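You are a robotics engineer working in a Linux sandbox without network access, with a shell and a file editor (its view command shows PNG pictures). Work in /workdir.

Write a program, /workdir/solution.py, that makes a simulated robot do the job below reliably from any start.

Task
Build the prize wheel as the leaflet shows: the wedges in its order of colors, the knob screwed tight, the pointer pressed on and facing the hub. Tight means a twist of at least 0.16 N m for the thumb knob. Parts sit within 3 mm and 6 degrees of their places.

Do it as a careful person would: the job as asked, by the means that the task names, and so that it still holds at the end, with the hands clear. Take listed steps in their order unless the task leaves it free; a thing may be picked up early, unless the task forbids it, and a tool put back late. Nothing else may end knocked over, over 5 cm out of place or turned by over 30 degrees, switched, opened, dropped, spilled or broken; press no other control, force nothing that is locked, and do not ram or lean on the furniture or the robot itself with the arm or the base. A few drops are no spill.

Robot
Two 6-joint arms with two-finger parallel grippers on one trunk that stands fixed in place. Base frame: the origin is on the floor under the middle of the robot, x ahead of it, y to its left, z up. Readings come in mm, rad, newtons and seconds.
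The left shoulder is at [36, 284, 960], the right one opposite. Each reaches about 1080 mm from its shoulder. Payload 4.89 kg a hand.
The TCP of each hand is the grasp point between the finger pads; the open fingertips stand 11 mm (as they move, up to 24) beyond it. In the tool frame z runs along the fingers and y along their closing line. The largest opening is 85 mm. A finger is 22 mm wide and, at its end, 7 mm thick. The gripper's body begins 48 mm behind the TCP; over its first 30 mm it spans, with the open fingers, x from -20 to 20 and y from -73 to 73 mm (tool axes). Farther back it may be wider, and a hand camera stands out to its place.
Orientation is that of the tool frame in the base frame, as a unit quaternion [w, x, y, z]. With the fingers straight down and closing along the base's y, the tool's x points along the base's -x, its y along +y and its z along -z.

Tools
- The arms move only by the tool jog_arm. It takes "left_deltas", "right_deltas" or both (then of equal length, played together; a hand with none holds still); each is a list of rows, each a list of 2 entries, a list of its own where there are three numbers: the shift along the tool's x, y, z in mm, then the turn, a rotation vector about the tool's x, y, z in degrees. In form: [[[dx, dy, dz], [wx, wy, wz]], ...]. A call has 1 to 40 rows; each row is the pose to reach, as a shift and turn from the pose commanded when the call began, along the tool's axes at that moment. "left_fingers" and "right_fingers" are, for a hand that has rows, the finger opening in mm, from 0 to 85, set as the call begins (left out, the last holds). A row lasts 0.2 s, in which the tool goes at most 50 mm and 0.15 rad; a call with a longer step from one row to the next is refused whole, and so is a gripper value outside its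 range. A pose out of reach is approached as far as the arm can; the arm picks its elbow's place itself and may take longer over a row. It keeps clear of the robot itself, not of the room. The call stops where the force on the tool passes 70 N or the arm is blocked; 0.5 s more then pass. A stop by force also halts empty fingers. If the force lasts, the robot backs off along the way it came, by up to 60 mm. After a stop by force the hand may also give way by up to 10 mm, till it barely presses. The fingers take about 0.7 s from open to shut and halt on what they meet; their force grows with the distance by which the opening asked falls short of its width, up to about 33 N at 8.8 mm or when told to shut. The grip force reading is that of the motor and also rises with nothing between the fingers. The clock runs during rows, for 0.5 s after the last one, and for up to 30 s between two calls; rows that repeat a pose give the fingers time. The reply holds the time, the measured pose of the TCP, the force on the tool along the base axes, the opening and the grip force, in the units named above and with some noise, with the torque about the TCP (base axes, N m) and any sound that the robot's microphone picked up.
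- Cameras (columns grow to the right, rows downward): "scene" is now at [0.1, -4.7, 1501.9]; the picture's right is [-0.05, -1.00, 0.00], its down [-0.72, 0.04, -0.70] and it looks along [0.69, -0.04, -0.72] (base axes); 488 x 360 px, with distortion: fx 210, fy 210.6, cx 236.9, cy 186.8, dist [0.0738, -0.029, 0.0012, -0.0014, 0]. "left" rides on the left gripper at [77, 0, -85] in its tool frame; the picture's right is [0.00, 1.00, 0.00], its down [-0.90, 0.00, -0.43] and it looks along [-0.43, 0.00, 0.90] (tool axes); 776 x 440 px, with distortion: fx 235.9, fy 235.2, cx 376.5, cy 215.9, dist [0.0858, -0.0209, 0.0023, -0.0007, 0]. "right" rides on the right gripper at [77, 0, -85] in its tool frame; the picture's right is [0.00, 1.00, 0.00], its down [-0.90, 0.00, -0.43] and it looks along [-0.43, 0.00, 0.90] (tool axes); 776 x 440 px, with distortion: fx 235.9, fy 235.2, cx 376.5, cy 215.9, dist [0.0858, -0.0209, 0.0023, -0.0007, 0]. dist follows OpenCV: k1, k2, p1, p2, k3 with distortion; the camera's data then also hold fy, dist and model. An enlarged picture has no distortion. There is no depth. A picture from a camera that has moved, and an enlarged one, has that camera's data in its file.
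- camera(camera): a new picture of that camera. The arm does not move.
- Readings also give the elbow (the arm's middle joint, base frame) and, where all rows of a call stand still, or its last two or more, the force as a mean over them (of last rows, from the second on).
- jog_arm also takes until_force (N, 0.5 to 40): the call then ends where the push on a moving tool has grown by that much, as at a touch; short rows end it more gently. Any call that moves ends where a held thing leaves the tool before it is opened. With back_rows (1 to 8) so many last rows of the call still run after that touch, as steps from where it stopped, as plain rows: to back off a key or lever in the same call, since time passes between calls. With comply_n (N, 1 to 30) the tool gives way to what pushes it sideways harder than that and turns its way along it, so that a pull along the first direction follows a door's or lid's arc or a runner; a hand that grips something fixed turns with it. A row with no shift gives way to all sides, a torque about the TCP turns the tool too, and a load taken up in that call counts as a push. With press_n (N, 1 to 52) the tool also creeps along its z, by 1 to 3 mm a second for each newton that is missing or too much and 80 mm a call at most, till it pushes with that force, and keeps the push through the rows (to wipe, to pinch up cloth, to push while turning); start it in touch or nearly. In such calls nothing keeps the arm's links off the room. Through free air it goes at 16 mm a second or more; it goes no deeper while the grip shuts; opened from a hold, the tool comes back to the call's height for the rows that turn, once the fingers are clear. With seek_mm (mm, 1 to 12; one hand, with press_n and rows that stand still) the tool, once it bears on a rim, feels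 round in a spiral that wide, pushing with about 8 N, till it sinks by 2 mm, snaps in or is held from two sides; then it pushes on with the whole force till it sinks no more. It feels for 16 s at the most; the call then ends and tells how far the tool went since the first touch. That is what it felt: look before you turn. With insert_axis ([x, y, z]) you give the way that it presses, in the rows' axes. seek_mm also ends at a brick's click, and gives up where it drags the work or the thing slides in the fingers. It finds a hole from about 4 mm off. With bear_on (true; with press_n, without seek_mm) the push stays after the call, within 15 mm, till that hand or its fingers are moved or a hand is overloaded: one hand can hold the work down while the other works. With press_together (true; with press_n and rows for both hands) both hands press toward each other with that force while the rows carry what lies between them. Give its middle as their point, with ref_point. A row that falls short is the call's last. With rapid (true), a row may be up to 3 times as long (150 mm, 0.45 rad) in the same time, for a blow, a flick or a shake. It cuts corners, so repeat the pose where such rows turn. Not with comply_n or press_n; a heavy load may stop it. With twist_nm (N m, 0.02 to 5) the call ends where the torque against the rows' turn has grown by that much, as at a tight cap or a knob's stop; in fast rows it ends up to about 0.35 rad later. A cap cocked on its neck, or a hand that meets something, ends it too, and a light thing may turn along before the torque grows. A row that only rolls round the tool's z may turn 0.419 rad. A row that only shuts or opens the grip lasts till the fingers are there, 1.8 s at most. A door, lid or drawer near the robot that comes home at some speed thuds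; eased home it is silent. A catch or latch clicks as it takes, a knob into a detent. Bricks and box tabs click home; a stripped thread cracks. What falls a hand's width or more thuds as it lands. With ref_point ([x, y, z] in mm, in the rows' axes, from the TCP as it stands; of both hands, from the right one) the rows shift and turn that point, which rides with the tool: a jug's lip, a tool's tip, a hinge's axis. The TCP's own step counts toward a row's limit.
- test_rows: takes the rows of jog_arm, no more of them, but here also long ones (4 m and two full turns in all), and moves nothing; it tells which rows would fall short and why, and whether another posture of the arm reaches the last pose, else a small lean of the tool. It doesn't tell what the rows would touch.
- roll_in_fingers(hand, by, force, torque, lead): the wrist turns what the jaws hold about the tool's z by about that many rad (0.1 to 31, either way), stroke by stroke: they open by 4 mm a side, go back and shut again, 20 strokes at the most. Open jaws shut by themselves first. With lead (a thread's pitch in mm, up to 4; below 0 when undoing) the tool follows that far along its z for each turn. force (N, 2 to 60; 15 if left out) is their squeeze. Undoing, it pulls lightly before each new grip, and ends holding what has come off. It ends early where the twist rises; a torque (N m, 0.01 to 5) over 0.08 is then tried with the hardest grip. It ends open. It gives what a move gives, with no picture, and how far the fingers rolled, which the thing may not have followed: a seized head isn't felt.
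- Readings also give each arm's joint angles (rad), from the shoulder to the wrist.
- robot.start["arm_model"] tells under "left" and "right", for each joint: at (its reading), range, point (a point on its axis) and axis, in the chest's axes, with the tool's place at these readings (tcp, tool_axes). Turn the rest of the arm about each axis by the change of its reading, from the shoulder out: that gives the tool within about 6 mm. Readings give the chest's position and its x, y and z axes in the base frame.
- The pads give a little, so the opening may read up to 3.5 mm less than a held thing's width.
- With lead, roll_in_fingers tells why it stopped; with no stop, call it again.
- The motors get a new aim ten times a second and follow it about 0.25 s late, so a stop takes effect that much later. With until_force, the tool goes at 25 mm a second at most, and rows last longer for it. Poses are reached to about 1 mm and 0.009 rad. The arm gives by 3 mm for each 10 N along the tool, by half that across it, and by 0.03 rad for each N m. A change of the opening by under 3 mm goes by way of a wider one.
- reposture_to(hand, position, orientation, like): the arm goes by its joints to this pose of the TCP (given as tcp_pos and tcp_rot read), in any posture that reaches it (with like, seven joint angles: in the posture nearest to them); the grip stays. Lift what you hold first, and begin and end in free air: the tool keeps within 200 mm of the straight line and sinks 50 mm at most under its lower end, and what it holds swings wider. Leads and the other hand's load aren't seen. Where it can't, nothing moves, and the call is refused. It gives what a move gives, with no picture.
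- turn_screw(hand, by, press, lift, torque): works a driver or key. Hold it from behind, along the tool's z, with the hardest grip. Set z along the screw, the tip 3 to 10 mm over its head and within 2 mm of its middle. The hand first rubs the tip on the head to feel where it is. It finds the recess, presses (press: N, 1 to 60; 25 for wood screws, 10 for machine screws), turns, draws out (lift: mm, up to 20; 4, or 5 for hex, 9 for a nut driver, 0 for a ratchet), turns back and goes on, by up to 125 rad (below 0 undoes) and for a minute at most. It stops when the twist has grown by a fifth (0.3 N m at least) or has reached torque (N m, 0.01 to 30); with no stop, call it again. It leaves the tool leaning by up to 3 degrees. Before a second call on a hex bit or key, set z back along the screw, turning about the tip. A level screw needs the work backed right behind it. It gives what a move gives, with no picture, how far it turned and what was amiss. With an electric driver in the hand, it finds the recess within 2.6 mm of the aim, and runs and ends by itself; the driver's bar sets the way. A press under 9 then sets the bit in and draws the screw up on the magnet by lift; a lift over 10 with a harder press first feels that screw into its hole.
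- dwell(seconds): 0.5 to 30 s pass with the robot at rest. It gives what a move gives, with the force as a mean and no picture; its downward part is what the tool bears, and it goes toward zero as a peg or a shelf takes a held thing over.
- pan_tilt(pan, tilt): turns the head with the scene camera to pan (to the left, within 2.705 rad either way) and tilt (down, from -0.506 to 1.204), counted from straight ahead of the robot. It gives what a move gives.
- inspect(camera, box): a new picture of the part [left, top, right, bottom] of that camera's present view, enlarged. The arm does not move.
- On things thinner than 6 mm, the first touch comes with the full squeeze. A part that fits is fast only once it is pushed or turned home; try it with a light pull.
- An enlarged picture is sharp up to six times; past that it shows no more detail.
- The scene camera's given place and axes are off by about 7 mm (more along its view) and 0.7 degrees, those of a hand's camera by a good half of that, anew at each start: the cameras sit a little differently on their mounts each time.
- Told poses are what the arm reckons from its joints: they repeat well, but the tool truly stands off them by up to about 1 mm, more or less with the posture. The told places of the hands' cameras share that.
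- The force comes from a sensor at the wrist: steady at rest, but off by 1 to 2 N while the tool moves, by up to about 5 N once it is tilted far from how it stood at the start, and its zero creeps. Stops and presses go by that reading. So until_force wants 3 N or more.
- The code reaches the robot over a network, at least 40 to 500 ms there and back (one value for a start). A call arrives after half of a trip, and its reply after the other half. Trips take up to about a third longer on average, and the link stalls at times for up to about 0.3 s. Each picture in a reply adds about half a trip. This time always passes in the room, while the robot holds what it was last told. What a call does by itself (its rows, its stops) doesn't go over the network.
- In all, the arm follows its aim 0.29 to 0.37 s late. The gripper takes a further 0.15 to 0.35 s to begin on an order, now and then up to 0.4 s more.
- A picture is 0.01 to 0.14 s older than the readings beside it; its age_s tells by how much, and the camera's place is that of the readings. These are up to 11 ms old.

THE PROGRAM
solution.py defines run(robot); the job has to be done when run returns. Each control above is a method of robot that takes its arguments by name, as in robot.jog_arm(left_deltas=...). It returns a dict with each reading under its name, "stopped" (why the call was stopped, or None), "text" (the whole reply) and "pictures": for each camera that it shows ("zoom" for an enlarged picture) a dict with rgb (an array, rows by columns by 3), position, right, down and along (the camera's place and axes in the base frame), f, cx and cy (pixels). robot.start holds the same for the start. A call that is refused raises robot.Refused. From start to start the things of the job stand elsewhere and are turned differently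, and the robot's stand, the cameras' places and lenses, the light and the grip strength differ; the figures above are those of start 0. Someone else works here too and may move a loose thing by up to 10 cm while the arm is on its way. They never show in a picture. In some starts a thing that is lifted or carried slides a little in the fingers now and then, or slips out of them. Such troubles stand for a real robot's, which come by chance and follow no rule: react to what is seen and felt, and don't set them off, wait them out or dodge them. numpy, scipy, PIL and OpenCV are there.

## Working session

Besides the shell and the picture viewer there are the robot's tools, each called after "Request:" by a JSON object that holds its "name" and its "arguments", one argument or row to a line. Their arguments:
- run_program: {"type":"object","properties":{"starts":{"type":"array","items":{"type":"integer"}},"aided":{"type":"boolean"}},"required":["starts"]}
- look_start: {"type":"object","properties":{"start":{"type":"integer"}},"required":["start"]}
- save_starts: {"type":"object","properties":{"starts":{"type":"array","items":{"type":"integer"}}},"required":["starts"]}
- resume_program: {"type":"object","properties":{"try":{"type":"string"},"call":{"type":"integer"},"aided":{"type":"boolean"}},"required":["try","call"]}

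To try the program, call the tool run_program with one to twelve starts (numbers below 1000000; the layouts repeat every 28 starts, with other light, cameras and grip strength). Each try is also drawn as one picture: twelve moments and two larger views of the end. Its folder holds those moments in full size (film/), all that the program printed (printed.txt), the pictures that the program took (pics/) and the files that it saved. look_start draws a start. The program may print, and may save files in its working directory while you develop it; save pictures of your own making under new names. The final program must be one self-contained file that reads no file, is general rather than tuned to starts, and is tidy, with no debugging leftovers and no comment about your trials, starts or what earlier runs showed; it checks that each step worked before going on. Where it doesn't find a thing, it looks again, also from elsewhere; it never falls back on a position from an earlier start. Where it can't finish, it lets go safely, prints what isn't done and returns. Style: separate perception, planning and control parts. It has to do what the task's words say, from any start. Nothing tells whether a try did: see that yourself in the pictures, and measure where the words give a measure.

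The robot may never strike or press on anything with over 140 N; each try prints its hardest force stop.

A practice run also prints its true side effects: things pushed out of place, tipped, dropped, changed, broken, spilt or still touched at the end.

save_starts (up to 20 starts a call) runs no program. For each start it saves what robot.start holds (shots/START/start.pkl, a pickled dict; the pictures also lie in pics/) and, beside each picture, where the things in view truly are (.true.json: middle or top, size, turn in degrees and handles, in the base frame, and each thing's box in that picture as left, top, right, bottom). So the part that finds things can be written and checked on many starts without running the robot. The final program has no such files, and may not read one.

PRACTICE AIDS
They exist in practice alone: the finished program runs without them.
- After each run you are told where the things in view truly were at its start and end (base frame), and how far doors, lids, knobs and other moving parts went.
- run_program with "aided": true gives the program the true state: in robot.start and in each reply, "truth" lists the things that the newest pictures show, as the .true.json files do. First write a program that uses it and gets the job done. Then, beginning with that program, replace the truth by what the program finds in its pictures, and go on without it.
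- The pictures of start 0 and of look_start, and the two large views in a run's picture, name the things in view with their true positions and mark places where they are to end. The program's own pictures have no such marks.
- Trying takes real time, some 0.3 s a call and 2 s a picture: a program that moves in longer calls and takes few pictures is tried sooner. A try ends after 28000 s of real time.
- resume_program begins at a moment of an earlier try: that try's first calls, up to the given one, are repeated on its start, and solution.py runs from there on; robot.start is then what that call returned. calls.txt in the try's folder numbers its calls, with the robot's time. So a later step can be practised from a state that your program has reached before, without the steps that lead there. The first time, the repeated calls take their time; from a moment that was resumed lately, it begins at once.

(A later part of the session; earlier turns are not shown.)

Request:
{"name": "run_program", "arguments": {
  "starts": [2846,2847,2848,2849,2850,2851,2852,2853,2854,2911,2865,2867]
}}

```text
start 2846: the program ran to its end; ended at 771 s after 399 calls; force stops 0; side effects: none; picture: runs/031_start2846/film.png
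truly, at the start (base frame, mm): wheel stand middle [867.0, 88.0, 778.0], turned 1.0 degrees; glide collar middle [732.0, 240.0, 745.0], turned -90.0 degrees; ribbed disc middle [895.0, 347.0, 754.0], turned -86.0 degrees; red wedge middle [814.0, -251.0, 753.0], turned -7.0 degrees; white wedge middle [692.0, -197.0, 753.0], turned 50.0 degrees; blue wedge middle [923.0, -299.0, 753.0], turned 101.0 degrees; yellow wedge middle [725.0, -492.0, 753.0], turned 107.0 degrees; purple wedge middle [806.0, -94.0, 753.0], turned -15.0 degrees; green wedge middle [1000.0, -92.0, 753.0], turned 148.0 degrees; black wedge middle [695.0, -320.0, 753.0], turned -177.0 degrees; orange wedge middle [813.0, -370.0, 753.0], turned 169.0 degrees; hub cover middle [735.0, 335.0, 749.0], turned -79.0 degrees; thumb knob middle [691.0, 115.0, 753.0], turned -176.0 degrees; arrow pointer middle [857.0, 517.0, 766.0], turned -24.0 degrees
truly, at the end (base frame, mm): wheel stand middle [866.0, 88.0, 778.0], turned 1.0 degrees; glide collar middle [847.0, 88.0, 765.0], turned -66.0 degrees; ribbed disc middle [846.0, 87.0, 784.0], turned -91.0 degrees; red wedge middle [905.0, 87.0, 789.0], turned 0.0 degrees; white wedge middle [887.0, 128.0, 789.0], turned 44.0 degrees; blue wedge middle [847.0, 145.0, 789.0], turned 89.0 degrees; yellow wedge middle [805.0, 129.0, 789.0], turned 134.0 degrees; purple wedge middle [787.0, 89.0, 789.0], turned 179.0 degrees; green wedge middle [804.0, 46.0, 789.0], turned -135.0 degrees; black wedge middle [845.0, 29.0, 789.0], turned -90.0 degrees; orange wedge middle [886.0, 46.0, 789.0], turned -46.0 degrees; hub cover middle [847.0, 87.0, 794.0], turned -92.0 degrees; thumb knob middle [846.0, 87.0, 818.0], turned -178.0 degrees; arrow pointer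 middle [953.0, 90.0, 786.0], turned 2.0 degrees
Leaflet, clockwise: yellow wedge, blue wedge, white wedge, red wedge, orange wedge, black wedge, green wedge, purple wedge
Fitted: collar
Fitted: disc
Fitted: yellow wedge
Fitted: blue wedge
Trouble with the white wedge: the white wedge is not where it was
Fitted: white wedge
Fitted: red wedge
Fitted: orange wedge
Fitted: black wedge
Fitted: green wedge
Fitted: purple wedge
Fitted: hub cover
The knob took a twist of 0.75 N m
Fitted: knob
Fitted: pointer
The prize wheel is complete.

start 2847: the program ran to its end; ended at 795 s after 404 calls; force stops 0; side effects: none; picture: runs/031_start2847/film.png
truly, at the start (base frame, mm): wheel stand middle [739.0, 117.0, 778.0], turned -87.0 degrees; glide collar middle [674.0, -70.0, 745.0], turned -91.0 degrees; ribbed disc middle [797.0, 408.0, 754.0], turned -80.0 degrees; red wedge middle [759.0, -207.0, 753.0], turned -4.0 degrees; white wedge middle [590.0, -117.0, 753.0], turned 178.0 degrees; blue wedge middle [922.0, -65.0, 753.0], turned -81.0 degrees; yellow wedge middle [623.0, -325.0, 753.0], turned -94.0 degrees; purple wedge middle [887.0, -240.0, 753.0], turned 58.0 degrees; green wedge middle [781.0, -92.0, 753.0], turned 108.0 degrees; black wedge middle [579.0, -221.0, 753.0], turned -152.0 degrees; orange wedge middle [776.0, -309.0, 753.0], turned -119.0 degrees; hub cover middle [589.0, 512.0, 749.0], turned 27.0 degrees; thumb knob middle [562.0, 353.0, 753.0], turned 61.0 degrees; arrow pointer middle [760.0, 611.0, 766.0], turned -59.0 degrees
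truly, at the end (base frame, mm): wheel stand middle [738.0, 117.0, 778.0], turned -87.0 degrees; glide collar middle [737.0, 137.0, 765.0], turned -69.0 degrees; ribbed disc middle [737.0, 137.0, 784.0], turned -86.0 degrees; red wedge middle [741.0, 78.0, 789.0], turned -86.0 degrees; white wedge middle [782.0, 98.0, 789.0], turned -41.0 degrees; blue wedge middle [795.0, 141.0, 789.0], turned 4.0 degrees; yellow wedge middle [775.0, 180.0, 789.0], turned 49.0 degrees; purple wedge middle [733.0, 195.0, 789.0], turned 94.0 degrees; green wedge middle [694.0, 175.0, 789.0], turned 139.0 degrees; black wedge middle [680.0, 133.0, 789.0], turned -177.0 degrees; orange wedge middle [699.0, 93.0, 789.0], turned -131.0 degrees; hub cover middle [737.0, 137.0, 794.0], turned -6.0 degrees; thumb knob middle [737.0, 137.0, 818.0], turned 48.0 degrees; arrow pointer middle [743.0, 30.0, 786.0], turned -87.0 degrees
Trouble with the kit: the disc is not where it was
Leaflet, clockwise: yellow wedge, blue wedge, white wedge, red wedge, orange wedge, black wedge, green wedge, purple wedge
Fitted: collar
Fitted: disc
Fitted: yellow wedge
Fitted: blue wedge
Fitted: white wedge
Fitted: red wedge
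Fitted: orange wedge
Fitted: black wedge
Fitted: green wedge
Fitted: purple wedge
Fitted: hub cover
The knob took a twist of 0.44 N m
Fitted: knob
Fitted: pointer
The prize wheel is complete.

start 2848: the program ran to its end; ended at 739 s after 405 calls; force stops 0; side effects: none; picture: runs/031_start2848/film.png
truly, at the start (base frame, mm): wheel stand middle [878.0, -86.0, 778.0], turned 88.0 degrees; glide collar middle [751.0, 304.0, 745.0], turned -27.0 degrees; ribbed disc middle [985.0, 238.0, 754.0], turned -97.0 degrees; red wedge middle [815.0, -405.0, 753.0], turned 3.0 degrees; white wedge middle [780.0, -303.0, 753.0], turned -82.0 degrees; blue wedge middle [979.0, -454.0, 753.0], turned 109.0 degrees; yellow wedge middle [880.0, -566.0, 753.0], turned 57.0 degrees; purple wedge middle [688.0, -446.0, 753.0], turned -55.0 degrees; green wedge middle [983.0, -349.0, 753.0], turned 170.0 degrees; black wedge middle [705.0, -189.0, 753.0], turned 16.0 degrees; orange wedge middle [742.0, -614.0, 753.0], turned -65.0 degrees; hub cover middle [728.0, 201.0, 749.0], turned 26.0 degrees; thumb knob middle [668.0, 369.0, 753.0], turned 151.0 degrees; arrow pointer middle [848.0, 400.0, 766.0], turned -91.0 degrees
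truly, at the end (base frame, mm): wheel stand middle [878.0, -86.0, 778.0], turned 88.0 degrees; glide collar middle [877.0, -106.0, 765.0], turned -48.0 degrees; ribbed disc middle [878.0, -106.0, 784.0], turned -138.0 degrees; red wedge middle [881.0, -48.0, 789.0], turned 87.0 degrees; white wedge middle [838.0, -62.0, 789.0], turned 132.0 degrees; blue wedge middle [819.0, -102.0, 789.0], turned 177.0 degrees; yellow wedge middle [834.0, -145.0, 789.0], turned -138.0 degrees; purple wedge middle [875.0, -164.0, 789.0], turned -93.0 degrees; green wedge middle [917.0, -149.0, 789.0], turned -48.0 degrees; black wedge middle [936.0, -109.0, 789.0], turned -3.0 degrees; orange wedge middle [921.0, -66.0, 789.0], turned 42.0 degrees; hub cover middle [878.0, -106.0, 794.0], turned 2.0 degrees; thumb knob middle [878.0, -106.0, 818.0], turned 132.0 degrees; arrow pointer middle [882.0, 1.0, 786.0], turned 88.0 degrees
Leaflet, clockwise: yellow wedge, blue wedge, white wedge, red wedge, orange wedge, black wedge, green wedge, purple wedge
Fitted: collar
Fitted: disc
Fitted: yellow wedge
Fitted: blue wedge
Fitted: white wedge
Fitted: red wedge
Fitted: orange wedge
Fitted: black wedge
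Fitted: green wedge
Fitted: purple wedge
Trouble with the hub cover: the fingers don't hold it
Fitted: hub cover
The knob took a twist of 0.72 N m
Fitted: knob
Fitted: pointer
The prize wheel is complete.

start 2849: the program ran to its end; ended at 920 s after 471 calls; force stops 0; side effects: none; picture: runs/031_start2849/film.png
truly, at the start (base frame, mm): wheel stand middle [805.0, -33.0, 778.0], turned -88.0 degrees; glide collar middle [627.0, 229.0, 745.0], turned 117.0 degrees; ribbed disc middle [781.0, 228.0, 754.0], turned -178.0 degrees; red wedge middle [781.0, -387.0, 753.0], turned 7.0 degrees; white wedge middle [717.0, -568.0, 753.0], turned 99.0 degrees; blue wedge middle [964.0, -334.0, 753.0], turned 37.0 degrees; yellow wedge middle [680.0, -454.0, 753.0], turned -172.0 degrees; purple wedge middle [773.0, -274.0, 753.0], turned -67.0 degrees; green wedge middle [955.0, -217.0, 753.0], turned 177.0 degrees; black wedge middle [640.0, -229.0, 753.0], turned -45.0 degrees; orange wedge middle [894.0, -461.0, 753.0], turned 34.0 degrees; hub cover middle [632.0, 446.0, 749.0], turned 114.0 degrees; thumb knob middle [635.0, 319.0, 753.0], turned 173.0 degrees; arrow pointer middle [811.0, 453.0, 766.0], turned -153.0 degrees
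truly, at the end (base frame, mm): wheel stand middle [803.0, -33.0, 778.0], turned -88.0 degrees; glide collar middle [802.0, -13.0, 765.0], turned 92.0 degrees; ribbed disc middle [803.0, -13.0, 784.0], turned -178.0 degrees; red wedge middle [804.0, -71.0, 789.0], turned -89.0 degrees; white wedge middle [845.0, -53.0, 789.0], turned -43.0 degrees; blue wedge middle [862.0, -11.0, 789.0], turned 1.0 degrees; yellow wedge middle [843.0, 30.0, 789.0], turned 47.0 degrees; purple wedge middle [801.0, 46.0, 789.0], turned 92.0 degrees; green wedge middle [760.0, 28.0, 789.0], turned 137.0 degrees; black wedge middle [745.0, -14.0, 789.0], turned -178.0 degrees; orange wedge middle [762.0, -55.0, 789.0], turned -133.0 degrees; hub cover middle [803.0, -13.0, 794.0], turned 74.0 degrees; thumb knob middle [802.0, -13.0, 818.0], turned 137.0 degrees; arrow pointer middle [806.0, -120.0, 786.0], turned -88.0 degrees
Leaflet, clockwise: yellow wedge, blue wedge, white wedge, red wedge, orange wedge, black wedge, green wedge, purple wedge
Fitted: collar
Fitted: disc
Fitted: yellow wedge
Fitted: blue wedge
Fitted: white wedge
Fitted: red wedge
Fitted: orange wedge
Fitted: black wedge
Fitted: green wedge
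Fitted: purple wedge
Fitted: hub cover
The knob took a twist of 0.69 N m
Fitted: knob
Trouble with the pointer: it hasn't snapped on
Trouble with the pointer: the right hand met something
Fitted: pointer
The prize wheel is complete.

start 2850: the program ran to its end; ended at 874 s after 438 calls; force stops 0; side effects: none; picture: runs/031_start2850/film.png
truly, at the start (base frame, mm): wheel stand middle [850.0, 166.0, 778.0], turned -91.0 degrees; glide collar middle [658.0, 42.0, 745.0], turned 77.0 degrees; ribbed disc middle [877.0, 420.0, 754.0], turned -83.0 degrees; red wedge middle [637.0, -118.0, 753.0], turned 7.0 degrees; white wedge middle [756.0, -81.0, 753.0], turned -13.0 degrees; blue wedge middle [788.0, -224.0, 753.0], turned -124.0 degrees; yellow wedge middle [654.0, -276.0, 753.0], turned 31.0 degrees; purple wedge middle [901.0, -158.0, 753.0], turned 159.0 degrees; green wedge middle [916.0, -271.0, 753.0], turned 57.0 degrees; black wedge middle [886.0, -48.0, 753.0], turned -153.0 degrees; orange wedge middle [811.0, -388.0, 753.0], turned -143.0 degrees; hub cover middle [638.0, 192.0, 749.0], turned 40.0 degrees; thumb knob middle [622.0, 526.0, 753.0], turned 89.0 degrees; arrow pointer middle [656.0, 342.0, 766.0], turned -147.0 degrees
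truly, at the end (base frame, mm): wheel stand middle [850.0, 167.0, 778.0], turned -91.0 degrees; glide collar middle [851.0, 187.0, 765.0], turned 105.0 degrees; ribbed disc middle [850.0, 186.0, 784.0], turned -96.0 degrees; red wedge middle [845.0, 128.0, 789.0], turned -96.0 degrees; white wedge middle [887.0, 141.0, 789.0], turned -51.0 degrees; blue wedge middle [907.0, 181.0, 789.0], turned -6.0 degrees; yellow wedge middle [894.0, 223.0, 789.0], turned 39.0 degrees; purple wedge middle [856.0, 244.0, 789.0], turned 84.0 degrees; green wedge middle [813.0, 231.0, 789.0], turned 129.0 degrees; black wedge middle [793.0, 192.0, 789.0], turned 174.0 degrees; orange wedge middle [805.0, 149.0, 789.0], turned -141.0 degrees; hub cover middle [850.0, 186.0, 794.0], turned 54.0 degrees; thumb knob middle [850.0, 187.0, 818.0], turned 43.0 degrees; arrow pointer middle [849.0, 80.0, 786.0], turned -93.0 degrees
Trouble with the kit: the red wedge is not where it was
Leaflet, clockwise: yellow wedge, blue wedge, white wedge, red wedge, orange wedge, black wedge, green wedge, purple wedge
Trouble with the collar: the fingers don't hold it
Fitted: collar
Fitted: disc
Fitted: yellow wedge
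Fitted: blue wedge
Fitted: white wedge
Fitted: red wedge
Fitted: orange wedge
Fitted: black wedge
Fitted: green wedge
Fitted: purple wedge
The black wedge needs a closer look
Fitted: black wedge
Fitted: hub cover
The knob took a twist of 0.40 N m
Fitted: knob
Fitted: pointer
The prize wheel is complete.

start 2851: the program ran to its end; ended at 747 s after 408 calls; force stops 0; side effects: none; picture: runs/031_start2851/film.png
truly, at the start (base frame, mm): wheel stand middle [846.0, 125.0, 778.0], turned -96.0 degrees; glide collar middle [732.0, 344.0, 745.0], turned -95.0 degrees; ribbed disc middle [929.0, 454.0, 754.0], turned -158.0 degrees; red wedge middle [943.0, -337.0, 753.0], turned 179.0 degrees; white wedge middle [696.0, -70.0, 753.0], turned -177.0 degrees; blue wedge middle [932.0, -207.0, 753.0], turned 35.0 degrees; yellow wedge middle [707.0, -295.0, 753.0], turned 148.0 degrees; purple wedge middle [855.0, -97.0, 753.0], turned 11.0 degrees; green wedge middle [991.0, -85.0, 753.0], turned -47.0 degrees; black wedge middle [806.0, -389.0, 753.0], turned 90.0 degrees; orange wedge middle [815.0, -209.0, 753.0], turned 166.0 degrees; hub cover middle [738.0, 511.0, 749.0], turned -106.0 degrees; thumb knob middle [714.0, 620.0, 753.0], turned -81.0 degrees; arrow pointer middle [846.0, 636.0, 766.0], turned -155.0 degrees
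truly, at the end (base frame, mm): wheel stand middle [845.0, 126.0, 778.0], turned -96.0 degrees; glide collar middle [847.0, 146.0, 765.0], turned -108.0 degrees; ribbed disc middle [847.0, 146.0, 784.0], turned -179.0 degrees; red wedge middle [848.0, 88.0, 789.0], turned -89.0 degrees; white wedge middle [890.0, 106.0, 789.0], turned -44.0 degrees; blue wedge middle [905.0, 148.0, 789.0], turned 2.0 degrees; yellow wedge middle [887.0, 189.0, 789.0], turned 46.0 degrees; purple wedge middle [845.0, 205.0, 789.0], turned 92.0 degrees; green wedge middle [804.0, 187.0, 789.0], turned 137.0 degrees; black wedge middle [789.0, 144.0, 789.0], turned -179.0 degrees; orange wedge middle [807.0, 105.0, 789.0], turned -134.0 degrees; hub cover middle [847.0, 147.0, 794.0], turned -137.0 degrees; thumb knob middle [847.0, 146.0, 818.0], turned -141.0 degrees; arrow pointer middle [837.0, 40.0, 786.0], turned -95.0 degrees
Leaflet, clockwise: yellow wedge, blue wedge, white wedge, red wedge, orange wedge, black wedge, green wedge, purple wedge
Fitted: collar
Fitted: disc
Fitted: yellow wedge
Fitted: blue wedge
Fitted: white wedge
Fitted: red wedge
Fitted: orange wedge
Fitted: black wedge
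Fitted: green wedge
Fitted: purple wedge
Fitted: hub cover
The knob took a twist of 0.46 N m
Fitted: knob
Fitted: pointer
The prize wheel is complete.

start 2852: the program ran to its end; ended at 924 s after 413 calls; force stops 0; side effects: none; picture: runs/031_start2852/film.png
truly, at the start (base frame, mm): wheel stand middle [844.0, 126.0, 778.0], turned -93.0 degrees; glide collar middle [690.0, 303.0, 745.0], turned 89.0 degrees; ribbed disc middle [917.0, 415.0, 754.0], turned 72.0 degrees; red wedge middle [873.0, -201.0, 753.0], turned -144.0 degrees; white wedge middle [722.0, -82.0, 753.0], turned -102.0 degrees; blue wedge middle [1002.0, -227.0, 753.0], turned -113.0 degrees; yellow wedge middle [729.0, -331.0, 753.0], turned -119.0 degrees; purple wedge middle [873.0, -95.0, 753.0], turned -1.0 degrees; green wedge middle [992.0, -92.0, 753.0], turned -77.0 degrees; black wedge middle [708.0, -229.0, 753.0], turned -4.0 degrees; orange wedge middle [838.0, -376.0, 753.0], turned -80.0 degrees; hub cover middle [725.0, 408.0, 749.0], turned -52.0 degrees; thumb knob middle [692.0, 185.0, 753.0], turned 40.0 degrees; arrow pointer middle [753.0, 537.0, 766.0], turned 80.0 degrees
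truly, at the end (base frame, mm): wheel stand middle [845.0, 126.0, 778.0], turned -93.0 degrees; glide collar middle [846.0, 146.0, 765.0], turned 81.0 degrees; ribbed disc middle [846.0, 146.0, 784.0], turned 40.0 degrees; red wedge middle [841.0, 89.0, 789.0], turned -95.0 degrees; white wedge middle [883.0, 102.0, 789.0], turned -50.0 degrees; blue wedge middle [903.0, 141.0, 789.0], turned -5.0 degrees; yellow wedge middle [891.0, 184.0, 789.0], turned 40.0 degrees; purple wedge middle [850.0, 205.0, 789.0], turned 85.0 degrees; green wedge middle [808.0, 191.0, 789.0], turned 130.0 degrees; black wedge middle [787.0, 151.0, 789.0], turned 176.0 degrees; orange wedge middle [801.0, 109.0, 789.0], turned -140.0 degrees; hub cover middle [846.0, 146.0, 794.0], turned -65.0 degrees; thumb knob middle [846.0, 146.0, 818.0], turned 42.0 degrees; arrow pointer middle [840.0, 39.0, 786.0], turned -94.0 degrees
Leaflet, clockwise: yellow wedge, blue wedge, white wedge, red wedge, orange wedge, black wedge, green wedge, purple wedge
Fitted: collar
Fitted: disc
Fitted: yellow wedge
Fitted: blue wedge
Fitted: white wedge
Fitted: red wedge
Fitted: orange wedge
Fitted: black wedge
Fitted: green wedge
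Fitted: purple wedge
Fitted: hub cover
The knob took a twist of 0.47 N m
Fitted: knob
Fitted: pointer
The prize wheel is complete.

start 2853: the program ran to its end; ended at 2273 s after 799 calls; force stops 0; side effects: none; picture: runs/031_start2853/film.png
truly, at the start (base frame, mm): wheel stand middle [834.0, -23.0, 778.0], turned -7.0 degrees; glide collar middle [640.0, 113.0, 745.0], turned -96.0 degrees; ribbed disc middle [906.0, 354.0, 754.0], turned -150.0 degrees; red wedge middle [771.0, -212.0, 753.0], turned -108.0 degrees; white wedge middle [672.0, -195.0, 753.0], turned 180.0 degrees; blue wedge middle [909.0, -274.0, 753.0], turned -38.0 degrees; yellow wedge middle [651.0, -510.0, 753.0], turned 106.0 degrees; purple wedge middle [966.0, -395.0, 753.0], turned 47.0 degrees; green wedge middle [630.0, 0.0, 753.0], turned -53.0 degrees; black wedge middle [664.0, -302.0, 753.0], turned 7.0 degrees; orange wedge middle [764.0, -414.0, 753.0], turned 105.0 degrees; hub cover middle [635.0, 320.0, 749.0], turned 92.0 degrees; thumb knob middle [698.0, 189.0, 753.0], turned 117.0 degrees; arrow pointer middle [678.0, 464.0, 766.0], turned 34.0 degrees
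truly, at the end (base frame, mm): wheel stand middle [833.0, -23.0, 778.0], turned -7.0 degrees; glide collar middle [813.0, -20.0, 765.0], turned -112.0 degrees; ribbed disc middle [813.0, -20.0, 784.0], turned 175.0 degrees; red wedge middle [871.0, -26.0, 789.0], turned -5.0 degrees; white wedge middle [858.0, 18.0, 789.0], turned 40.0 degrees; blue wedge middle [818.0, 39.0, 789.0], turned 85.0 degrees; yellow wedge middle [775.0, 25.0, 789.0], turned 130.0 degrees; purple wedge middle [754.0, -15.0, 789.0], turned 175.0 degrees; green wedge middle [769.0, -57.0, 789.0], turned -140.0 degrees; black wedge middle [808.0, -78.0, 789.0], turned -95.0 degrees; orange wedge middle [851.0, -65.0, 789.0], turned -50.0 degrees; hub cover middle [813.0, -20.0, 794.0], turned 70.0 degrees; thumb knob middle [813.0, -20.0, 818.0], turned 83.0 degrees; arrow pointer middle [919.0, -33.0, 786.0], turned -7.0 degrees
Trouble with the kit: the cameras disagree
Trouble with the kit: the cameras disagree
Trouble with the kit: the yellow wedge is not where it was
Leaflet, clockwise: yellow wedge, blue wedge, white wedge, red wedge, orange wedge, black wedge, green wedge, purple wedge
Fitted: collar
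Fitted: disc
Fitted: yellow wedge
Fitted: blue wedge
Fitted: white wedge
Trouble with the red wedge: the red wedge is not where it was
Trouble with the red wedge: the red wedge is not where it was
Fitted: red wedge
Trouble with the orange wedge: the orange wedge is not where it was
Trouble with the orange wedge: the orange wedge is not where it was
Trouble with the orange wedge: the orange wedge is nowhere to be seen
Trouble with the orange wedge: the orange wedge is not where it was
Trouble with the orange wedge: the orange wedge is not where it was
Trouble with the orange wedge: the orange wedge is nowhere to be seen
Fitted: orange wedge
Fitted: black wedge
Fitted: green wedge
Fitted: purple wedge
Fitted: hub cover
The knob took a twist of 0.43 N m
Fitted: knob
Fitted: pointer
The prize wheel is complete.

start 2854: the program ran to its end; ended at 822 s after 379 calls; force stops 0; side effects: none; picture: runs/031_start2854/film.png
truly, at the start (base frame, mm): wheel stand middle [839.0, 1.0, 778.0], turned -101.0 degrees; glide collar middle [767.0, 232.0, 745.0], turned 81.0 degrees; ribbed disc middle [938.0, 276.0, 754.0], turned -81.0 degrees; red wedge middle [1073.0, -262.0, 753.0], turned -101.0 degrees; white wedge middle [737.0, -255.0, 753.0], turned -78.0 degrees; blue wedge middle [962.0, -414.0, 753.0], turned 56.0 degrees; yellow wedge middle [849.0, -484.0, 753.0], turned -92.0 degrees; purple wedge middle [863.0, -200.0, 753.0], turned 2.0 degrees; green wedge middle [1044.0, -160.0, 753.0], turned -168.0 degrees; black wedge middle [803.0, -368.0, 753.0], turned 114.0 degrees; orange wedge middle [968.0, -266.0, 753.0], turned -13.0 degrees; hub cover middle [918.0, 499.0, 749.0], turned 94.0 degrees; thumb knob middle [705.0,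 208.0, 753.0], turned 177.0 degrees; arrow pointer middle [753.0, 442.0, 766.0], turned 24.0 degrees
truly, at the end (base frame, mm): wheel stand middle [840.0, 1.0, 778.0], turned -101.0 degrees; glide collar middle [844.0, 20.0, 765.0], turned 62.0 degrees; ribbed disc middle [843.0, 20.0, 784.0], turned -107.0 degrees; red wedge middle [826.0, -36.0, 789.0], turned -107.0 degrees; white wedge middle [871.0, -31.0, 789.0], turned -62.0 degrees; blue wedge middle [898.0, 3.0, 789.0], turned -17.0 degrees; yellow wedge middle [895.0, 48.0, 789.0], turned 28.0 degrees; purple wedge middle [861.0, 76.0, 789.0], turned 73.0 degrees; green wedge middle [816.0, 73.0, 789.0], turned 118.0 degrees; black wedge middle [788.0, 38.0, 789.0], turned 163.0 degrees; orange wedge middle [792.0, -7.0, 789.0], turned -152.0 degrees; hub cover middle [844.0, 21.0, 794.0], turned 48.0 degrees; thumb knob middle [844.0, 21.0, 818.0], turned 169.0 degrees; arrow pointer middle [824.0, -85.0, 786.0], turned -101.0 degrees
Leaflet, clockwise: yellow wedge, blue wedge, white wedge, red wedge, orange wedge, black wedge, green wedge, purple wedge
Fitted: collar
Fitted: disc
Fitted: yellow wedge
Fitted: blue wedge
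Fitted: white wedge
Fitted: red wedge
Fitted: orange wedge
Fitted: black wedge
Fitted: green wedge
Fitted: purple wedge
The black wedge needs a closer look
Fitted: black wedge
Fitted: hub cover
The knob took a twist of 0.70 N m
Fitted: knob
Fitted: pointer
The prize wheel is complete.

start 2911: the program ran to its end; ended at 756 s after 403 calls; force stops 0; side effects: none; picture: runs/031_start2911/film.png
truly, at the start (base frame, mm): wheel stand middle [865.0, 72.0, 778.0], turned -7.0 degrees; glide collar middle [748.0, 564.0, 745.0], turned -155.0 degrees; ribbed disc middle [981.0, 445.0, 754.0], turned 171.0 degrees; red wedge middle [883.0, -241.0, 753.0], turned 17.0 degrees; white wedge middle [768.0, -136.0, 753.0], turned 143.0 degrees; blue wedge middle [1078.0, -315.0, 753.0], turned 75.0 degrees; yellow wedge middle [799.0, -357.0, 753.0], turned -82.0 degrees; purple wedge middle [874.0, -123.0, 753.0], turned 2.0 degrees; green wedge middle [1020.0, -191.0, 753.0], turned -98.0 degrees; black wedge middle [749.0, -249.0, 753.0], turned -11.0 degrees; orange wedge middle [919.0, -413.0, 753.0], turned 6.0 degrees; hub cover middle [756.0, 334.0, 749.0], turned 4.0 degrees; thumb knob middle [794.0, 441.0, 753.0], turned 32.0 degrees; arrow pointer middle [948.0, 276.0, 766.0], turned -160.0 degrees
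truly, at the end (base frame, mm): wheel stand middle [865.0, 73.0, 778.0], turned -7.0 degrees; glide collar middle [845.0, 75.0, 765.0], turned -172.0 degrees; ribbed disc middle [845.0, 75.0, 784.0], turned 175.0 degrees; red wedge middle [903.0, 69.0, 789.0], turned -5.0 degrees; white wedge middle [890.0, 112.0, 789.0], turned 39.0 degrees; blue wedge middle [850.0, 132.0, 789.0], turned 85.0 degrees; yellow wedge middle [807.0, 120.0, 789.0], turned 130.0 degrees; purple wedge middle [787.0, 80.0, 789.0], turned 174.0 degrees; green wedge middle [800.0, 38.0, 789.0], turned -140.0 degrees; black wedge middle [840.0, 17.0, 789.0], turned -95.0 degrees; orange wedge middle [883.0, 29.0, 789.0], turned -51.0 degrees; hub cover middle [845.0, 75.0, 794.0], turned -16.0 degrees; thumb knob middle [845.0, 75.0, 818.0], turned -7.0 degrees; arrow pointer middle [951.0, 62.0, 786.0], turned -7.0 degrees
Trouble with the kit: the white wedge is not where it was
Leaflet, clockwise: yellow wedge, blue wedge, white wedge, red wedge, orange wedge, black wedge, green wedge, purple wedge
Fitted: collar
Fitted: disc
Fitted: yellow wedge
Fitted: blue wedge
Fitted: white wedge
Fitted: red wedge
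Fitted: orange wedge
Fitted: black wedge
Fitted: green wedge
Fitted: purple wedge
Fitted: hub cover
The knob took a twist of 0.71 N m
Fitted: knob
Fitted: pointer
The prize wheel is complete.

start 2865: the program ran to its end; ended at 894 s after 455 calls; force stops 0; side effects: none; picture: runs/031_start2865/film.png
truly, at the start (base frame, mm): wheel stand middle [900.0, 60.0, 778.0], turned -90.0 degrees; glide collar middle [713.0, 145.0, 745.0], turned 158.0 degrees; ribbed disc middle [950.0, 344.0, 754.0], turned -160.0 degrees; red wedge middle [866.0, -256.0, 753.0], turned -78.0 degrees; white wedge middle [712.0, -152.0, 753.0], turned -56.0 degrees; blue wedge middle [907.0, -357.0, 753.0], turned -8.0 degrees; yellow wedge middle [895.0, -484.0, 753.0], turned 98.0 degrees; purple wedge middle [915.0, -132.0, 753.0], turned 17.0 degrees; green wedge middle [1042.0, -144.0, 753.0], turned 180.0 degrees; black wedge middle [755.0, -357.0, 753.0], turned 20.0 degrees; orange wedge middle [1099.0, -373.0, 753.0], turned -140.0 degrees; hub cover middle [760.0, 382.0, 749.0], turned 23.0 degrees; thumb knob middle [827.0, 550.0, 753.0], turned 19.0 degrees; arrow pointer middle [753.0, 246.0, 766.0], turned 57.0 degrees
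truly, at the end (base frame, mm): wheel stand middle [900.0, 61.0, 778.0], turned -90.0 degrees; glide collar middle [900.0, 81.0, 765.0], turned 133.0 degrees; ribbed disc middle [900.0, 81.0, 784.0], turned 180.0 degrees; red wedge middle [899.0, 23.0, 789.0], turned -90.0 degrees; white wedge middle [941.0, 39.0, 789.0], turned -45.0 degrees; blue wedge middle [959.0, 80.0, 789.0], turned -1.0 degrees; yellow wedge middle [942.0, 123.0, 789.0], turned 45.0 degrees; purple wedge middle [900.0, 140.0, 789.0], turned 90.0 degrees; green wedge middle [859.0, 122.0, 789.0], turned 135.0 degrees; black wedge middle [842.0, 82.0, 789.0], turned 180.0 degrees; orange wedge middle [858.0, 40.0, 789.0], turned -135.0 degrees; hub cover middle [899.0, 81.0, 794.0], turned 1.0 degrees; thumb knob middle [900.0, 81.0, 818.0], turned -45.0 degrees; arrow pointer middle [900.0, -26.0, 786.0], turned -91.0 degrees
Leaflet, clockwise: yellow wedge, blue wedge, white wedge, red wedge, orange wedge, black wedge, green wedge, purple wedge
Fitted: collar
Fitted: disc
Fitted: yellow wedge
Fitted: blue wedge
Fitted: white wedge
Fitted: red wedge
Fitted: orange wedge
Fitted: black wedge
Fitted: green wedge
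Fitted: purple wedge
Fitted: hub cover
The knob took a twist of 0.47 N m
Fitted: knob
Fitted: pointer
The prize wheel is complete.

start 2867: the program ran to its end; ended at 1197 s after 539 calls; force stops 0; side effects: none; picture: runs/031_start2867/film.png
truly, at the start (base frame, mm): wheel stand middle [900.0, 84.0, 778.0], turned -178.0 degrees; glide collar middle [833.0, 386.0, 745.0], turned 0.0 degrees; ribbed disc middle [988.0, 337.0, 754.0], turned 1.0 degrees; red wedge middle [881.0, -236.0, 753.0], turned -6.0 degrees; white wedge middle [740.0, -87.0, 753.0], turned 78.0 degrees; blue wedge middle [967.0, -454.0, 753.0], turned 55.0 degrees; yellow wedge middle [738.0, -441.0, 753.0], turned -145.0 degrees; purple wedge middle [1090.0, -312.0, 753.0], turned -146.0 degrees; green wedge middle [1003.0, -175.0, 753.0], turned 171.0 degrees; black wedge middle [771.0, -234.0, 753.0], turned -136.0 degrees; orange wedge middle [856.0, -380.0, 753.0], turned -172.0 degrees; hub cover middle [846.0, -82.0, 749.0], turned 38.0 degrees; thumb knob middle [781.0, 532.0, 753.0], turned 166.0 degrees; arrow pointer middle [806.0, 278.0, 766.0], turned -107.0 degrees
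truly, at the end (base frame, mm): wheel stand middle [898.0, 86.0, 778.0], turned -178.0 degrees; glide collar middle [918.0, 86.0, 765.0], turned -6.0 degrees; ribbed disc middle [918.0, 87.0, 784.0], turned -1.0 degrees; red wedge middle [860.0, 88.0, 789.0], turned 179.0 degrees; white wedge middle [875.0, 46.0, 789.0], turned -136.0 degrees; blue wedge middle [917.0, 28.0, 789.0], turned -91.0 degrees; yellow wedge middle [958.0, 45.0, 789.0], turned -46.0 degrees; purple wedge middle [976.0, 86.0, 789.0], turned -1.0 degrees; green wedge middle [960.0, 127.0, 789.0], turned 44.0 degrees; black wedge middle [918.0, 145.0, 789.0], turned 89.0 degrees; orange wedge middle [877.0, 129.0, 789.0], turned 134.0 degrees; hub cover middle [918.0, 86.0, 794.0], turned 55.0 degrees; thumb knob middle [918.0, 87.0, 818.0], turned 137.0 degrees; arrow pointer middle [811.0, 83.0, 786.0], turned -178.0 degrees
Leaflet, clockwise: yellow wedge, blue wedge, white wedge, red wedge, orange wedge, black wedge, green wedge, purple wedge
Fitted: collar
Fitted: disc
Fitted: yellow wedge
Fitted: blue wedge
Fitted: white wedge
Fitted: red wedge
Fitted: orange wedge
Trouble with the black wedge: the fingers don't hold it
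Fitted: black wedge
Trouble with the green wedge: it doesn't sit right
Fitted: green wedge
Fitted: purple wedge
Fitted: hub cover
The knob took a twist of 0.39 N m
Fitted: knob
Fitted: pointer
The prize wheel is complete.
```

```bash
cd /workdir && cat src/40_find.py
```

```text
def flatten(view, plane, cells, cell):
    """A grid of so many cells each way on a plane, the view laid onto it, and what it covers."""
    steps = cell * np.arange(-cells, cells + 1)
    grid = apply(plane, np.stack(np.meshgrid(steps, steps, [0]), axis=-1)[:, :, 0])
    pixels = view.project(grid)
    px_per_cell = cell * view.lens.focal[0] / norm(plane[:3, 3] - view.eye)
    smooth = cv2.GaussianBlur(view.image, (0, 0), max(0.3, 0.4 * px_per_cell))
    return grid, sample(smooth, pixels), view.lens.covers(pixels)


class EdgeField:
    """A view's edges on a plane, for finding outlines of some radius within reach of its middle.

    The edges' angles are doubled, so that it doesn't matter which side of an edge is brighter.
    """

    def __init__(self, view, plane, reach, radius, cell):
        self.plane, self.cell, self.size = plane, cell, int(radius / cell) + 2
        grid, flat, covered = flatten(view, plane, int(reach / cell) + self.size, cell)
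        dx, dy = gradients(flat, 0.8)
        xx, yy, xy = (dx * dx).sum(2), (dy * dy).sum(2), (dx * dy).sum(2)
        floor = (1.5 + 0.02 * cv2.blur(flat.mean(2), (15, 15))) ** 2
        doubled = np.dstack([xx - yy, 2 * xy]) * (covered / (xx + yy + floor))[..., None]
        self.field = cv2.GaussianBlur(doubled.astype(np.float32), (0, 0), 0.6)
        self.spots = grid[self.size:, self.size:]

    def hits(self, points, tangents, period, count):
        """The poses on the plane where an outline shows best, each with its clarity."""
        best = best_yaw = -1.0
        for yaw in np.arange(0, period or 1, np.clip(240 / (self.size * self.cell), 2, 9)):
            column, row, _ = np.round(apply(turn(z=yaw), points).T / self.cell).astype(int)
            pattern = np.zeros((2 * self.size + 1, 2 * self.size + 1, 2), np.float32)
            np.add.at(pattern, (row + self.size, column + self.size),
                      -direction(2 * (bearing(tangents.T) + yaw)) / len(points))
            score = cv2.matchTemplate(self.field, pattern, cv2.TM_CCORR)
            best_yaw, best = np.where(score > best, yaw, best_yaw), np.maximum(score, best)
        return [(pose(self.spots[at], self.plane[:3, :3]) @ turn(z=best_yaw[at]), float(best[at]))
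                for at in peaks_of(best, count, max(self.size // 2, 8), 0.2)]


def peaks_of(scores, count, spacing, least):
    """The rows and columns of the highest scores that lie apart."""
    scores, peaks = scores.copy(), []
    while len(peaks) < count and scores.max() > least:
        row, column = divmod(int(scores.argmax()), scores.shape[1])
        peaks.append((row, column))
        cv2.circle(scores, (column, row), spacing, least, -1)
    return peaks


def level_hits(view, kind, centre, reach, count, z=TABLE_Z):
    """Upright poses within reach of the centre where a kind's plan shows, each with its clarity."""
    cell = float(np.clip(kind.radius / 40, 1.0, 1.6 if kind is DISC else 3.0))
    points, tangents, top = kind.plan.points, kind.plan.edges[:, 3:6], kind.plan.points[0, 2]
    edges = EdgeField(view, shift(*centre, z + top), reach, kind.radius, cell)
    hits = [(raised(place, -top), clarity)
            for place, clarity in edges.hits(points, tangents, kind.period, count)]
    return [(right_way_round(view, place) if kind is STAND else place, clarity)
            for place, clarity in hits if view.shows(apply(place, points)).mean() > 0.5]


def right_way_round(view, place):
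    """The stand's board looks the same both ways; its axle and post do not."""
    contrast = cv2.dilate(norm(np.dstack(view.slopes), axis=2), np.ones((5, 5)))
    fittings = STAND.shape.points[STAND.shape.points[:, 2] > BOARD_TOP + 1]
    return max(STAND.lookalikes(place),
               key=lambda way: sample(contrast, view.project(apply(way, fittings))[None]).mean())


# How a paint may look on a top face and on a side: its range of brightness, and the most glare.
LIGHTINGS = (((0.45, 1.7), 250), ((0.3, 1.3), 50))
ANY_LIGHTING, TABLE_LIGHTING = ((0.25, 1.6), 130), ((0.4, 1.4), 0)


def dimmed(colours):
    """Over-bright colours brought down to 255, with their hue kept."""
    return colours * 255 / np.maximum(colours.max(-1, keepdims=True), 255)


@functools.cache
def looks_of(paint, gains, glare):
    gain, haze = np.meshgrid(np.linspace(*gains, 20), np.arange(0, glare + 1, 12))
    looks = ((gain.reshape(-1, 1) * paint) ** 1.5 + haze.reshape(-1, 1) ** 1.5) ** (1 / 1.5)
    return KDTree(dimmed(looks))


def paint_miss(colours, paint, gains, glare):
    """How far colours lie from the nearest look of a paint."""
    return looks_of(paint, gains, glare).query(dimmed(colours))[0]


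def colour_doubt(view, part, place):
    """How unlike the part's paint the view is at that place, and how much more like a rival's."""
    faces = [view.colours(apply(place, points)) for points in part.kind.faces]
    paints = [part.colour, *(WEDGE_COLOURS.values() if part.kind is WEDGE else ())]
    misses = [[paint_miss(np.median(colours, axis=0), paint, *lighting) for paint in paints]
              for colours, lighting in zip(faces, LIGHTINGS) if len(colours)]
    if not misses:
        return 1.0 if faces else 0.1
    misses = np.mean(misses, axis=0)
    return misses[0] / 150 + (misses[0] - misses.min()) / 30


def attitudes_of(kind, step=12):
    """Poses of every tilt, round the part's middle, but for their turn about the vertical."""
    for tilt in range(0, 181, step):
        for spin in np.arange(0, kind.period or 1, step / np.sin(np.radians(tilt)).clip(0.01)):
            yield turn(x=tilt) @ turn(z=spin) @ shift(*-kind.middle)


class PaintField:
    """Where a part's paint shows round a point, on a plane that faces the camera.

    A cell is 1 for the paint and -1 for another colour. It is 0 where it is hidden, and where
    its colour may as well be that of the things known to be there.
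    """
    CELLS = 16      # in the part's size

    def __init__(self, view, bench, part, point, cells):
        self.kind, self.eye, self.cell = part.kind, view.eye, part.kind.size / self.CELLS
        self.plane = pose(point, Rotation.align_vectors(view.eye - point, UP)[0].as_matrix())
        self.grid, flat, _ = flatten(view, self.plane, cells, self.cell)
        colours = flat * view.balance
        miss = paint_miss(colours, part.colour, *ANY_LIGHTING)
        on_table = bench.inset(along_sight(view.eye, self.grid, TABLE_Z)) > 5
        rival = np.where(on_table, paint_miss(colours, TABLE_COLOUR, *TABLE_LIGHTING), miss)
        for thing in bench.all_but(part):
            covered = shadow_of(thing.solids, self.grid, view.eye)
            near = grown(covered, 1)
            other = paint_miss(colours[near], thing.colour or part.colour, *ANY_LIGHTING)
            rival[~grown(~covered, 1)] = np.inf
            rival[near] = np.minimum(rival[near], other)
        nearer = (self.grid - part.kind.size * unit(self.grid - view.eye)).reshape(-1, 3)
        shown = view.shows(nearer).reshape(miss.shape)
        self.values = np.float32(np.trunc((rival.clip(0, 45) - miss) / 8).clip(-1, 1) * shown)

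    def spots(self, count):
        """Points on the sight lines to the largest patches of the paint."""
        share = cv2.GaussianBlur(self.values.clip(0), (0, 0), self.CELLS / 2,
                                 borderType=cv2.BORDER_CONSTANT)
        return [self.grid[at] for at in peaks_of(share, count, 2 * self.CELLS, 0.15)]

    def silhouette(self, place, grid):
        return shadow_of(self.kind.shape.moved(place).solids, grid, self.eye)

    def agreement(self, place):
        """How well the paint fills the part's silhouette without spilling over; at most 1."""
        inside = self.silhouette(place, self.grid)
        rim = grown(inside, 3) & ~inside
        return self.values[inside].mean() - self.values[rim].clip(0).mean()

    def hits(self):
        """For each attitude of the part, the pose whose silhouette suits best, with its score."""
        half, centre = self.CELLS + 2, len(self.grid) // 2
        window = self.grid[centre - half:centre + half + 1, centre - half:centre + half + 1]
        attitudes = list(attitudes_of(self.kind))
        masks = np.float32([self.silhouette(self.plane @ way, window) for way in attitudes])
        yaws, scores = range(0, 360, 10), []
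        for yaw in yaws:
            turning = cv2.getRotationMatrix2D((centre, centre), yaw, 1)
            turned = cv2.warpAffine(self.values, turning, None)
            windows = sliding_window_view(turned, window.shape[:2])
            scores.append(np.tensordot(windows, masks, ((2, 3), (1, 2))))
        for attitude, score in zip(attitudes, np.moveaxis(scores, -1, 0)):
            k, row, column = np.unravel_index(score.argmax(), score.shape)
            offset = self.cell * (np.array([column, row]) + half - centre)
            yield self.plane @ turn(z=yaws[k]) @ shift(*offset) @ attitude, score.max()


def paint_spots(view, bench, part, near, count=2):
    """Points on the sight lines to the largest patches of a part's paint, in a view of a point."""
    span = norm(view.eye - near) * norm(view.lens.size / 2 / view.lens.focal)
    cells = int(min(span, 400) * PaintField.CELLS / part.kind.size)
    return PaintField(view, bench, part, near, cells).spots(count)


def tumbled_guesses(view, bench, part):
    """Distinct poses of any tilt at which the part's silhouette suits a patch of its paint."""
    steepest = 181 if part.kind.pinches else 50
    for spot in paint_spots(view, bench, part, part.centre):
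        for height in (13, 35, 60):
            point = along_sight(view.eye, spot, TABLE_Z + height)
            hits, taken = PaintField(view, bench, part, point, 26).hits(), []
            for place, _ in sorted(hits, key=lambda hit: -hit[1]):
                turns = [angle_between(part.kind.twin(other, place), place) for other in taken]
                if tilt_of(place) < steepest and min(turns, default=180) > 30:
                    taken.append(place)
                if len(taken) == 4:
                    break
            yield from taken


def colour_balance(view, centre, radius):
    """The gains that give the table on a ring around a point its known colour."""
    ring = np.vstack([circle(radius + extra) + centre for extra in (0, 10, 20)])
    return view.balance * TABLE_COLOUR / np.median(view.colours(at_height(ring, TABLE_Z)), axis=0)


def search(view, kind, centre, reach, count):
    """Sightings of things of one kind that stand on the table near a point."""
    spread, tries = kind.spread(3, 3, 8, 1, 1, 3), 1 + int(kind.radius // 2)
    return [replace(fit(view, kind.shape, place, spread, tries), clarity=clarity)
            for place, clarity in level_hits(view, kind, centre, reach, count)]


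def doubt(sighting, part):
    """Below zero where the sighting may well be of the part."""
    return colour_doubt(sighting.view, part, sighting.place) + 0.1 - sighting.merit


def assign(parts, sightings):
    """Pairs parts of one kind with their sightings; parts without one are left out."""
    def middle(sighting):
        return apply(sighting.standing_at(TABLE_Z, kind), kind.plan.points.mean(0))

    kind, distinct = parts[0].kind, []
    for sighting in sorted(sightings, key=lambda sighting: -sighting.merit):
        if all(norm(middle(sighting) - middle(other)) > 35 for other in distinct):
            distinct.append(sighting)
    doubts = np.array([[min(doubt(sighting, part), 0) for sighting in distinct] for part in parts])
    return {parts[row]: distinct[column] for row, column in zip(*linear_sum_assignment(doubts))
            if doubts[row, column] < 0}


def find_parts(bench, patches, parts):
    """Sightings of the parts that lie on the table, in views that come with their middles."""
    found = {}
    for kind in dict.fromkeys(part.kind for part in parts):
        alike = [part for part in parts if part.kind is kind]
        count = {STAND: 1, DISC: 1, WEDGE: 10}.get(kind, 4)
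        found |= assign(alike, [sighting for view, centre in patches
                                for sighting in search(view, kind, centre, 330, count)
                                if bench.inset(sighting.place[:2, 3]) > 10])
    return found


def measure(view, kind, guess, levels):
    """A sighting near the guess: upright on one of the levels, if the view allows that."""
    free = fit(view, kind.shape, guess, kind.spread(3, 3, 5, 2.5, 2.5, 3))
    level = kind.spread(1.5, 1.5, 0.4, 0.2, 0.2, 2)
    resting = [fit(view, kind.shape, free.standing_at(z, kind), level)
               for z in levels if abs(z - free.place[2, 3]) < 8]
    return max(resting + [free], key=lambda sighting: sighting.support - 0.08 * (sighting is free))


def measure_held(view, kind, tool, hold):
    """A sighting of a held part. It can slide and turn between the pads, but not tip them."""
    grasp = inv(hold)
    pads = upright(*grasp[:3, 3], bearing(grasp[:2, 1]) - 90)
    spread = kind.spread(2.5, 0.7, 3, 0.6, 4, 3)
    seen = fit(view, kind.shape.moved(inv(pads)), tool @ hold @ pads, spread)
    return replace(seen, place=seen.place @ inv(pads))


def settled(sighting, bench, part):
    """The sighting's place, slid along the line of sight till the part rests on something."""
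    point = apply(sighting.place, part.kind.middle)
    places = [sighting.slid(point, point[2] + change) for change in range(-24, 25, 2)]
    return min(places, key=lambda place: abs(bench.clearance(part, place))
               + abs(place - sighting.place)[2, 3] / 4)


def lettering_agrees(view, kind, place, must_show=False):
    """Lettering tells a part's top from its underside, and from its empty seat."""
    top_shows = apply(inv(place), view.eye)[2] > 0
    colours = view.colours(apply(place, np.multiply(kind.lettering, [1, 1, top_shows])))
    if len(colours) < len(kind.lettering) / 2:
        return not must_show
    return top_shows == (norm(np.subtract(*np.percentile(colours, [90, 10], axis=0))) > 60)


def misgiving(sighting, bench, part, strict):
    """A closer judgement than doubt, for views from a hand.

    A strict one also goes by the silhouette, or, for a wedge in its pocket, by the lettering.
    """
    view, place, kind = sighting.view, sighting.place, part.kind
    total = doubt(sighting, part) + max(TABLE_Z - 6 - kind.foot(place)[2], 0) / 30
    in_pocket = bench.in_pocket(part, place)
    if kind.lettering and not lettering_agrees(view, kind, place, strict and in_pocket):
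        total += 0.7
    if strict and not in_pocket:
        agreement = PaintField(view, bench, part, apply(place, kind.middle), 22).agreement(place)
        total += 0.15 + (0.6 - agreement) * (0.3 if tilt_of(place) < 45 else 0.8)
    if tilt_of(place) > 45:
        total += max(abs(bench.clearance(part, place)) - 4, 0) / 60
    return total


def level_sightings(view, bench, part, reach, heights):
    """Sightings at the best of the places where a part's outline shows, level, at the heights."""
    centre = part.place[:2, 3]
    hits = [hit for z in heights for hit in level_hits(view, part.kind, centre, reach, 6, z)]
    hits.sort(key=lambda hit: colour_doubt(view, part, hit[0]) - hit[1])
    for place, _ in hits[:2 + len(heights)]:
        yield measure(view, part.kind, place, bench.levels(part))


def tilted_sightings(view, bench, part, level_place):
    """Sightings of a part on patches of its paint, and upside down where it seemed level."""
    flipped = level_place @ shift(z=part.kind.height) @ turn(x=180)
    guesses = [flipped] if part.kind.pinches else []
    for guess in (*guesses, *tumbled_guesses(view, bench, part)):
        rough = fit(view, part.kind.shape, guess, part.kind.spread(4, 4, 4, 6, 6, 6))
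        yield measure(view, part.kind, settled(rough, bench, part), bench.levels(part))


def recognise(view, bench, part, reach, lost=False, leeway=0.0):
    """The best sighting of a part near its last place, or None. A lost part may lie any way."""
    kind, any_way = part.kind, lost or tilt_of(part.place) > 10
    judge = functools.cache(lambda sighting: misgiving(sighting, bench, part, any_way))
    best = measure(view, kind, part.place, bench.levels(part))
    if lost or misgiving(best, bench, part, False) > -0.55:
        heights = [part.place[2, 3], *TABLE_Z + np.arange(0, 75 * any_way, 9)]
        if judge(best) > -0.7:
            best = min([best, *level_sightings(view, bench, part, reach, heights)], key=judge)
        if judge(best) > -0.7 and any_way:
            best = min([best, *tilted_sightings(view, bench, part, best.place)], key=judge)
        if best.support + leeway < 0.55 or judge(best) - leeway > -0.3:
            return None
    if tilt_of(best.place) > 10 and kind.foot(best.place)[2] < TABLE_Z + 6:
        best.place = best.slid(kind.foot(best.place), TABLE_Z)
    return replace(best, place=kind.twin(best.place, part.place))


def recognise_group(view, group, z):
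    """A sighting of the first of several things that move as one. It stands at that height."""
    base, shape = group[0], shape_of(group, group[0].place)

    def evidence(thing, place):
        """1 where the thing shows in full, -1 where something else does, 0 where it is hidden."""
        shown = view.shows(apply(place, thing.kind.faces[0])).mean()
        return shown * (1 - 2 * min(colour_doubt(view, thing, place), 1))

    def surprise(place):
        change = place @ inv(base.place)
        return (np.sqrt(abs(yaw_of(change)) / 180)
                - sum(evidence(thing, change @ thing.place) for thing in group[1:]))

    def fit_near(place):
        guess = min(base.kind.lookalikes(place), key=surprise)
        return fit(view, shape, guess, base.kind.spread(3, 3, 0.5, 0.2, 0.2, 2.5))

    best = fit_near(upright(*base.place[:2, 3], z, yaw_of(base.place)))
    if best.support < 0.75:
        for place, _ in level_hits(view, base.kind, base.place[:2, 3], 110, 1, z):
            other = fit_near(place)
            best = other if other.support > best.support + 0.15 else best
    return best


def calibrate(sightings, known=()):
    """A camera's mount from (part, sighting) pairs, given that the parts lie on the table.

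    Gives the mount, the parts' places and how far the worst sighting is at odds with them,
    in multiples of an edge's tolerance. Known parts stay put.
    """
    parts = list(dict.fromkeys(part for part, _ in sightings))
    freedom = [0.1 if part in known else 100 for part in parts]
    spread = np.r_[4, 4, 8, 0.5, 0.5, 0.5, np.repeat(freedom, 3)]
    pairings = []
    for part, seen in sightings:
        matches = Matches(seen.view, part.kind.shape, part.kind.twin(seen.place, part.place), 1)
        pairings.append((part, matches, *matches.pair(0, matches.tolerance)))

    def unpack(values):
        return motion(values[:6]), {
            part: upright(*part.place[:2, 3] + step[:2], TABLE_Z, yaw_of(part.place) + step[2])
            for part, step in zip(parts, values[6:].reshape(-1, 3))}

    def misfits(values):
        mount, places = unpack(values)
        return [(matches.shifts(places[part], mount) - misses) * np.sqrt(shares) / matches.tolerance
                for part, matches, misses, shares in pairings]

    values = least_squares(lambda values: np.concatenate([*misfits(values), values / spread / 5]),
                           np.zeros(len(spread)), max_nfev=20).x
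    worst = max(norm(misfit) for misfit, (part, _) in zip(misfits(values), sightings)
                if part in (known or parts))
    return *unpack(values), worst


def find_table(view, near):
    """The middle of the table, near a point; or None."""
    rim = loop(rectangle(*TABLE_SIZE), 0, spacing=10)
    edges = EdgeField(view, shift(*near, TABLE_Z), 300, TABLE_SIZE.max() / 2, 5)
    hits = edges.hits(rim.points, rim.edges[:, 3:6], 0, 1)
    return hits[0][0][:2, 3] if hits else None


def find_leaflet(view, stand):
    """The pose of the white sheet behind the stand, or None."""
    pale = cv2.GaussianBlur((view.image * view.balance).min(2).astype(np.float32), (0, 0), 1.5)
    border = loop(rectangle(*SHEET_SIZE), 0, spacing=50).moved(SHEET).edges
    feet = np.array(list(itertools.product(range(80, 400, 7), range(-220, 221, 7)))) + stand[:2, 3]
    options = []
    for yaw in range(-30, 31, 3):
        inside, outside = (
            sample(pale, view.project(at_height(feet, TABLE_Z)[:, None]
                                      + apply(turn(z=yaw), border[:, :3] + out * border[:, 6:9])))
            for out in (-4, 5))
        contrast = np.tanh((inside - outside) / 60).mean(1)
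        options.append((contrast.max(), *feet[contrast.argmax()], TABLE_Z, yaw))
    contrast, *best = max(options)
    return upright(*best) if contrast > 0.3 else None


def read_leaflet(view, place, wedges):
    """Each wedge's bearing in the leaflet's view from above, with the pointer at 0; or None."""
    across, up = (np.arange(-size / 2, size / 2, 1.5) for size in SHEET_SIZE)
    grid = np.stack(np.meshgrid(across, up, [0.0]), axis=-1)[:, :, 0]
    page = sample(view.image, view.project(apply(place @ SHEET, grid)))
    page *= 245 / np.percentile(page, 75, axis=(0, 1))
    misses = np.minimum([paint_miss(page, wedge.colour, (0.65, 1.15), 40) for wedge in wedges], 100)
    options = []
    for radius in (11, 14, 18):     # of the ring of samples, in the page's cells
        by_sector = np.zeros((8, *misses.shape), np.float32)
        for k, side, scale in itertools.product(range(8), (-10, 0, 10), (0.85, 1.15)):
            right, above = np.round(radius * scale * direction(SECTOR * k + side)).astype(int)
            by_sector[k] += np.roll(misses, (-above, -right), axis=(1, 2)) / 6
        total = by_sector.min(0).sum(0)
        row, column = np.unravel_index(total.argmin(), total.shape)
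        options.append((total.min(), by_sector[:, :, row, column].copy()))
    table = min(options, key=lambda option: option[0])[1]
    sectors, colours = linear_sum_assignment(table)
    if table[sectors, colours].max() > 45 or (table.argmin(1) != colours).sum() > 1:
        return None
    return {wedges[colour]: SECTOR * sector for sector, colour in zip(sectors, colours)}
```

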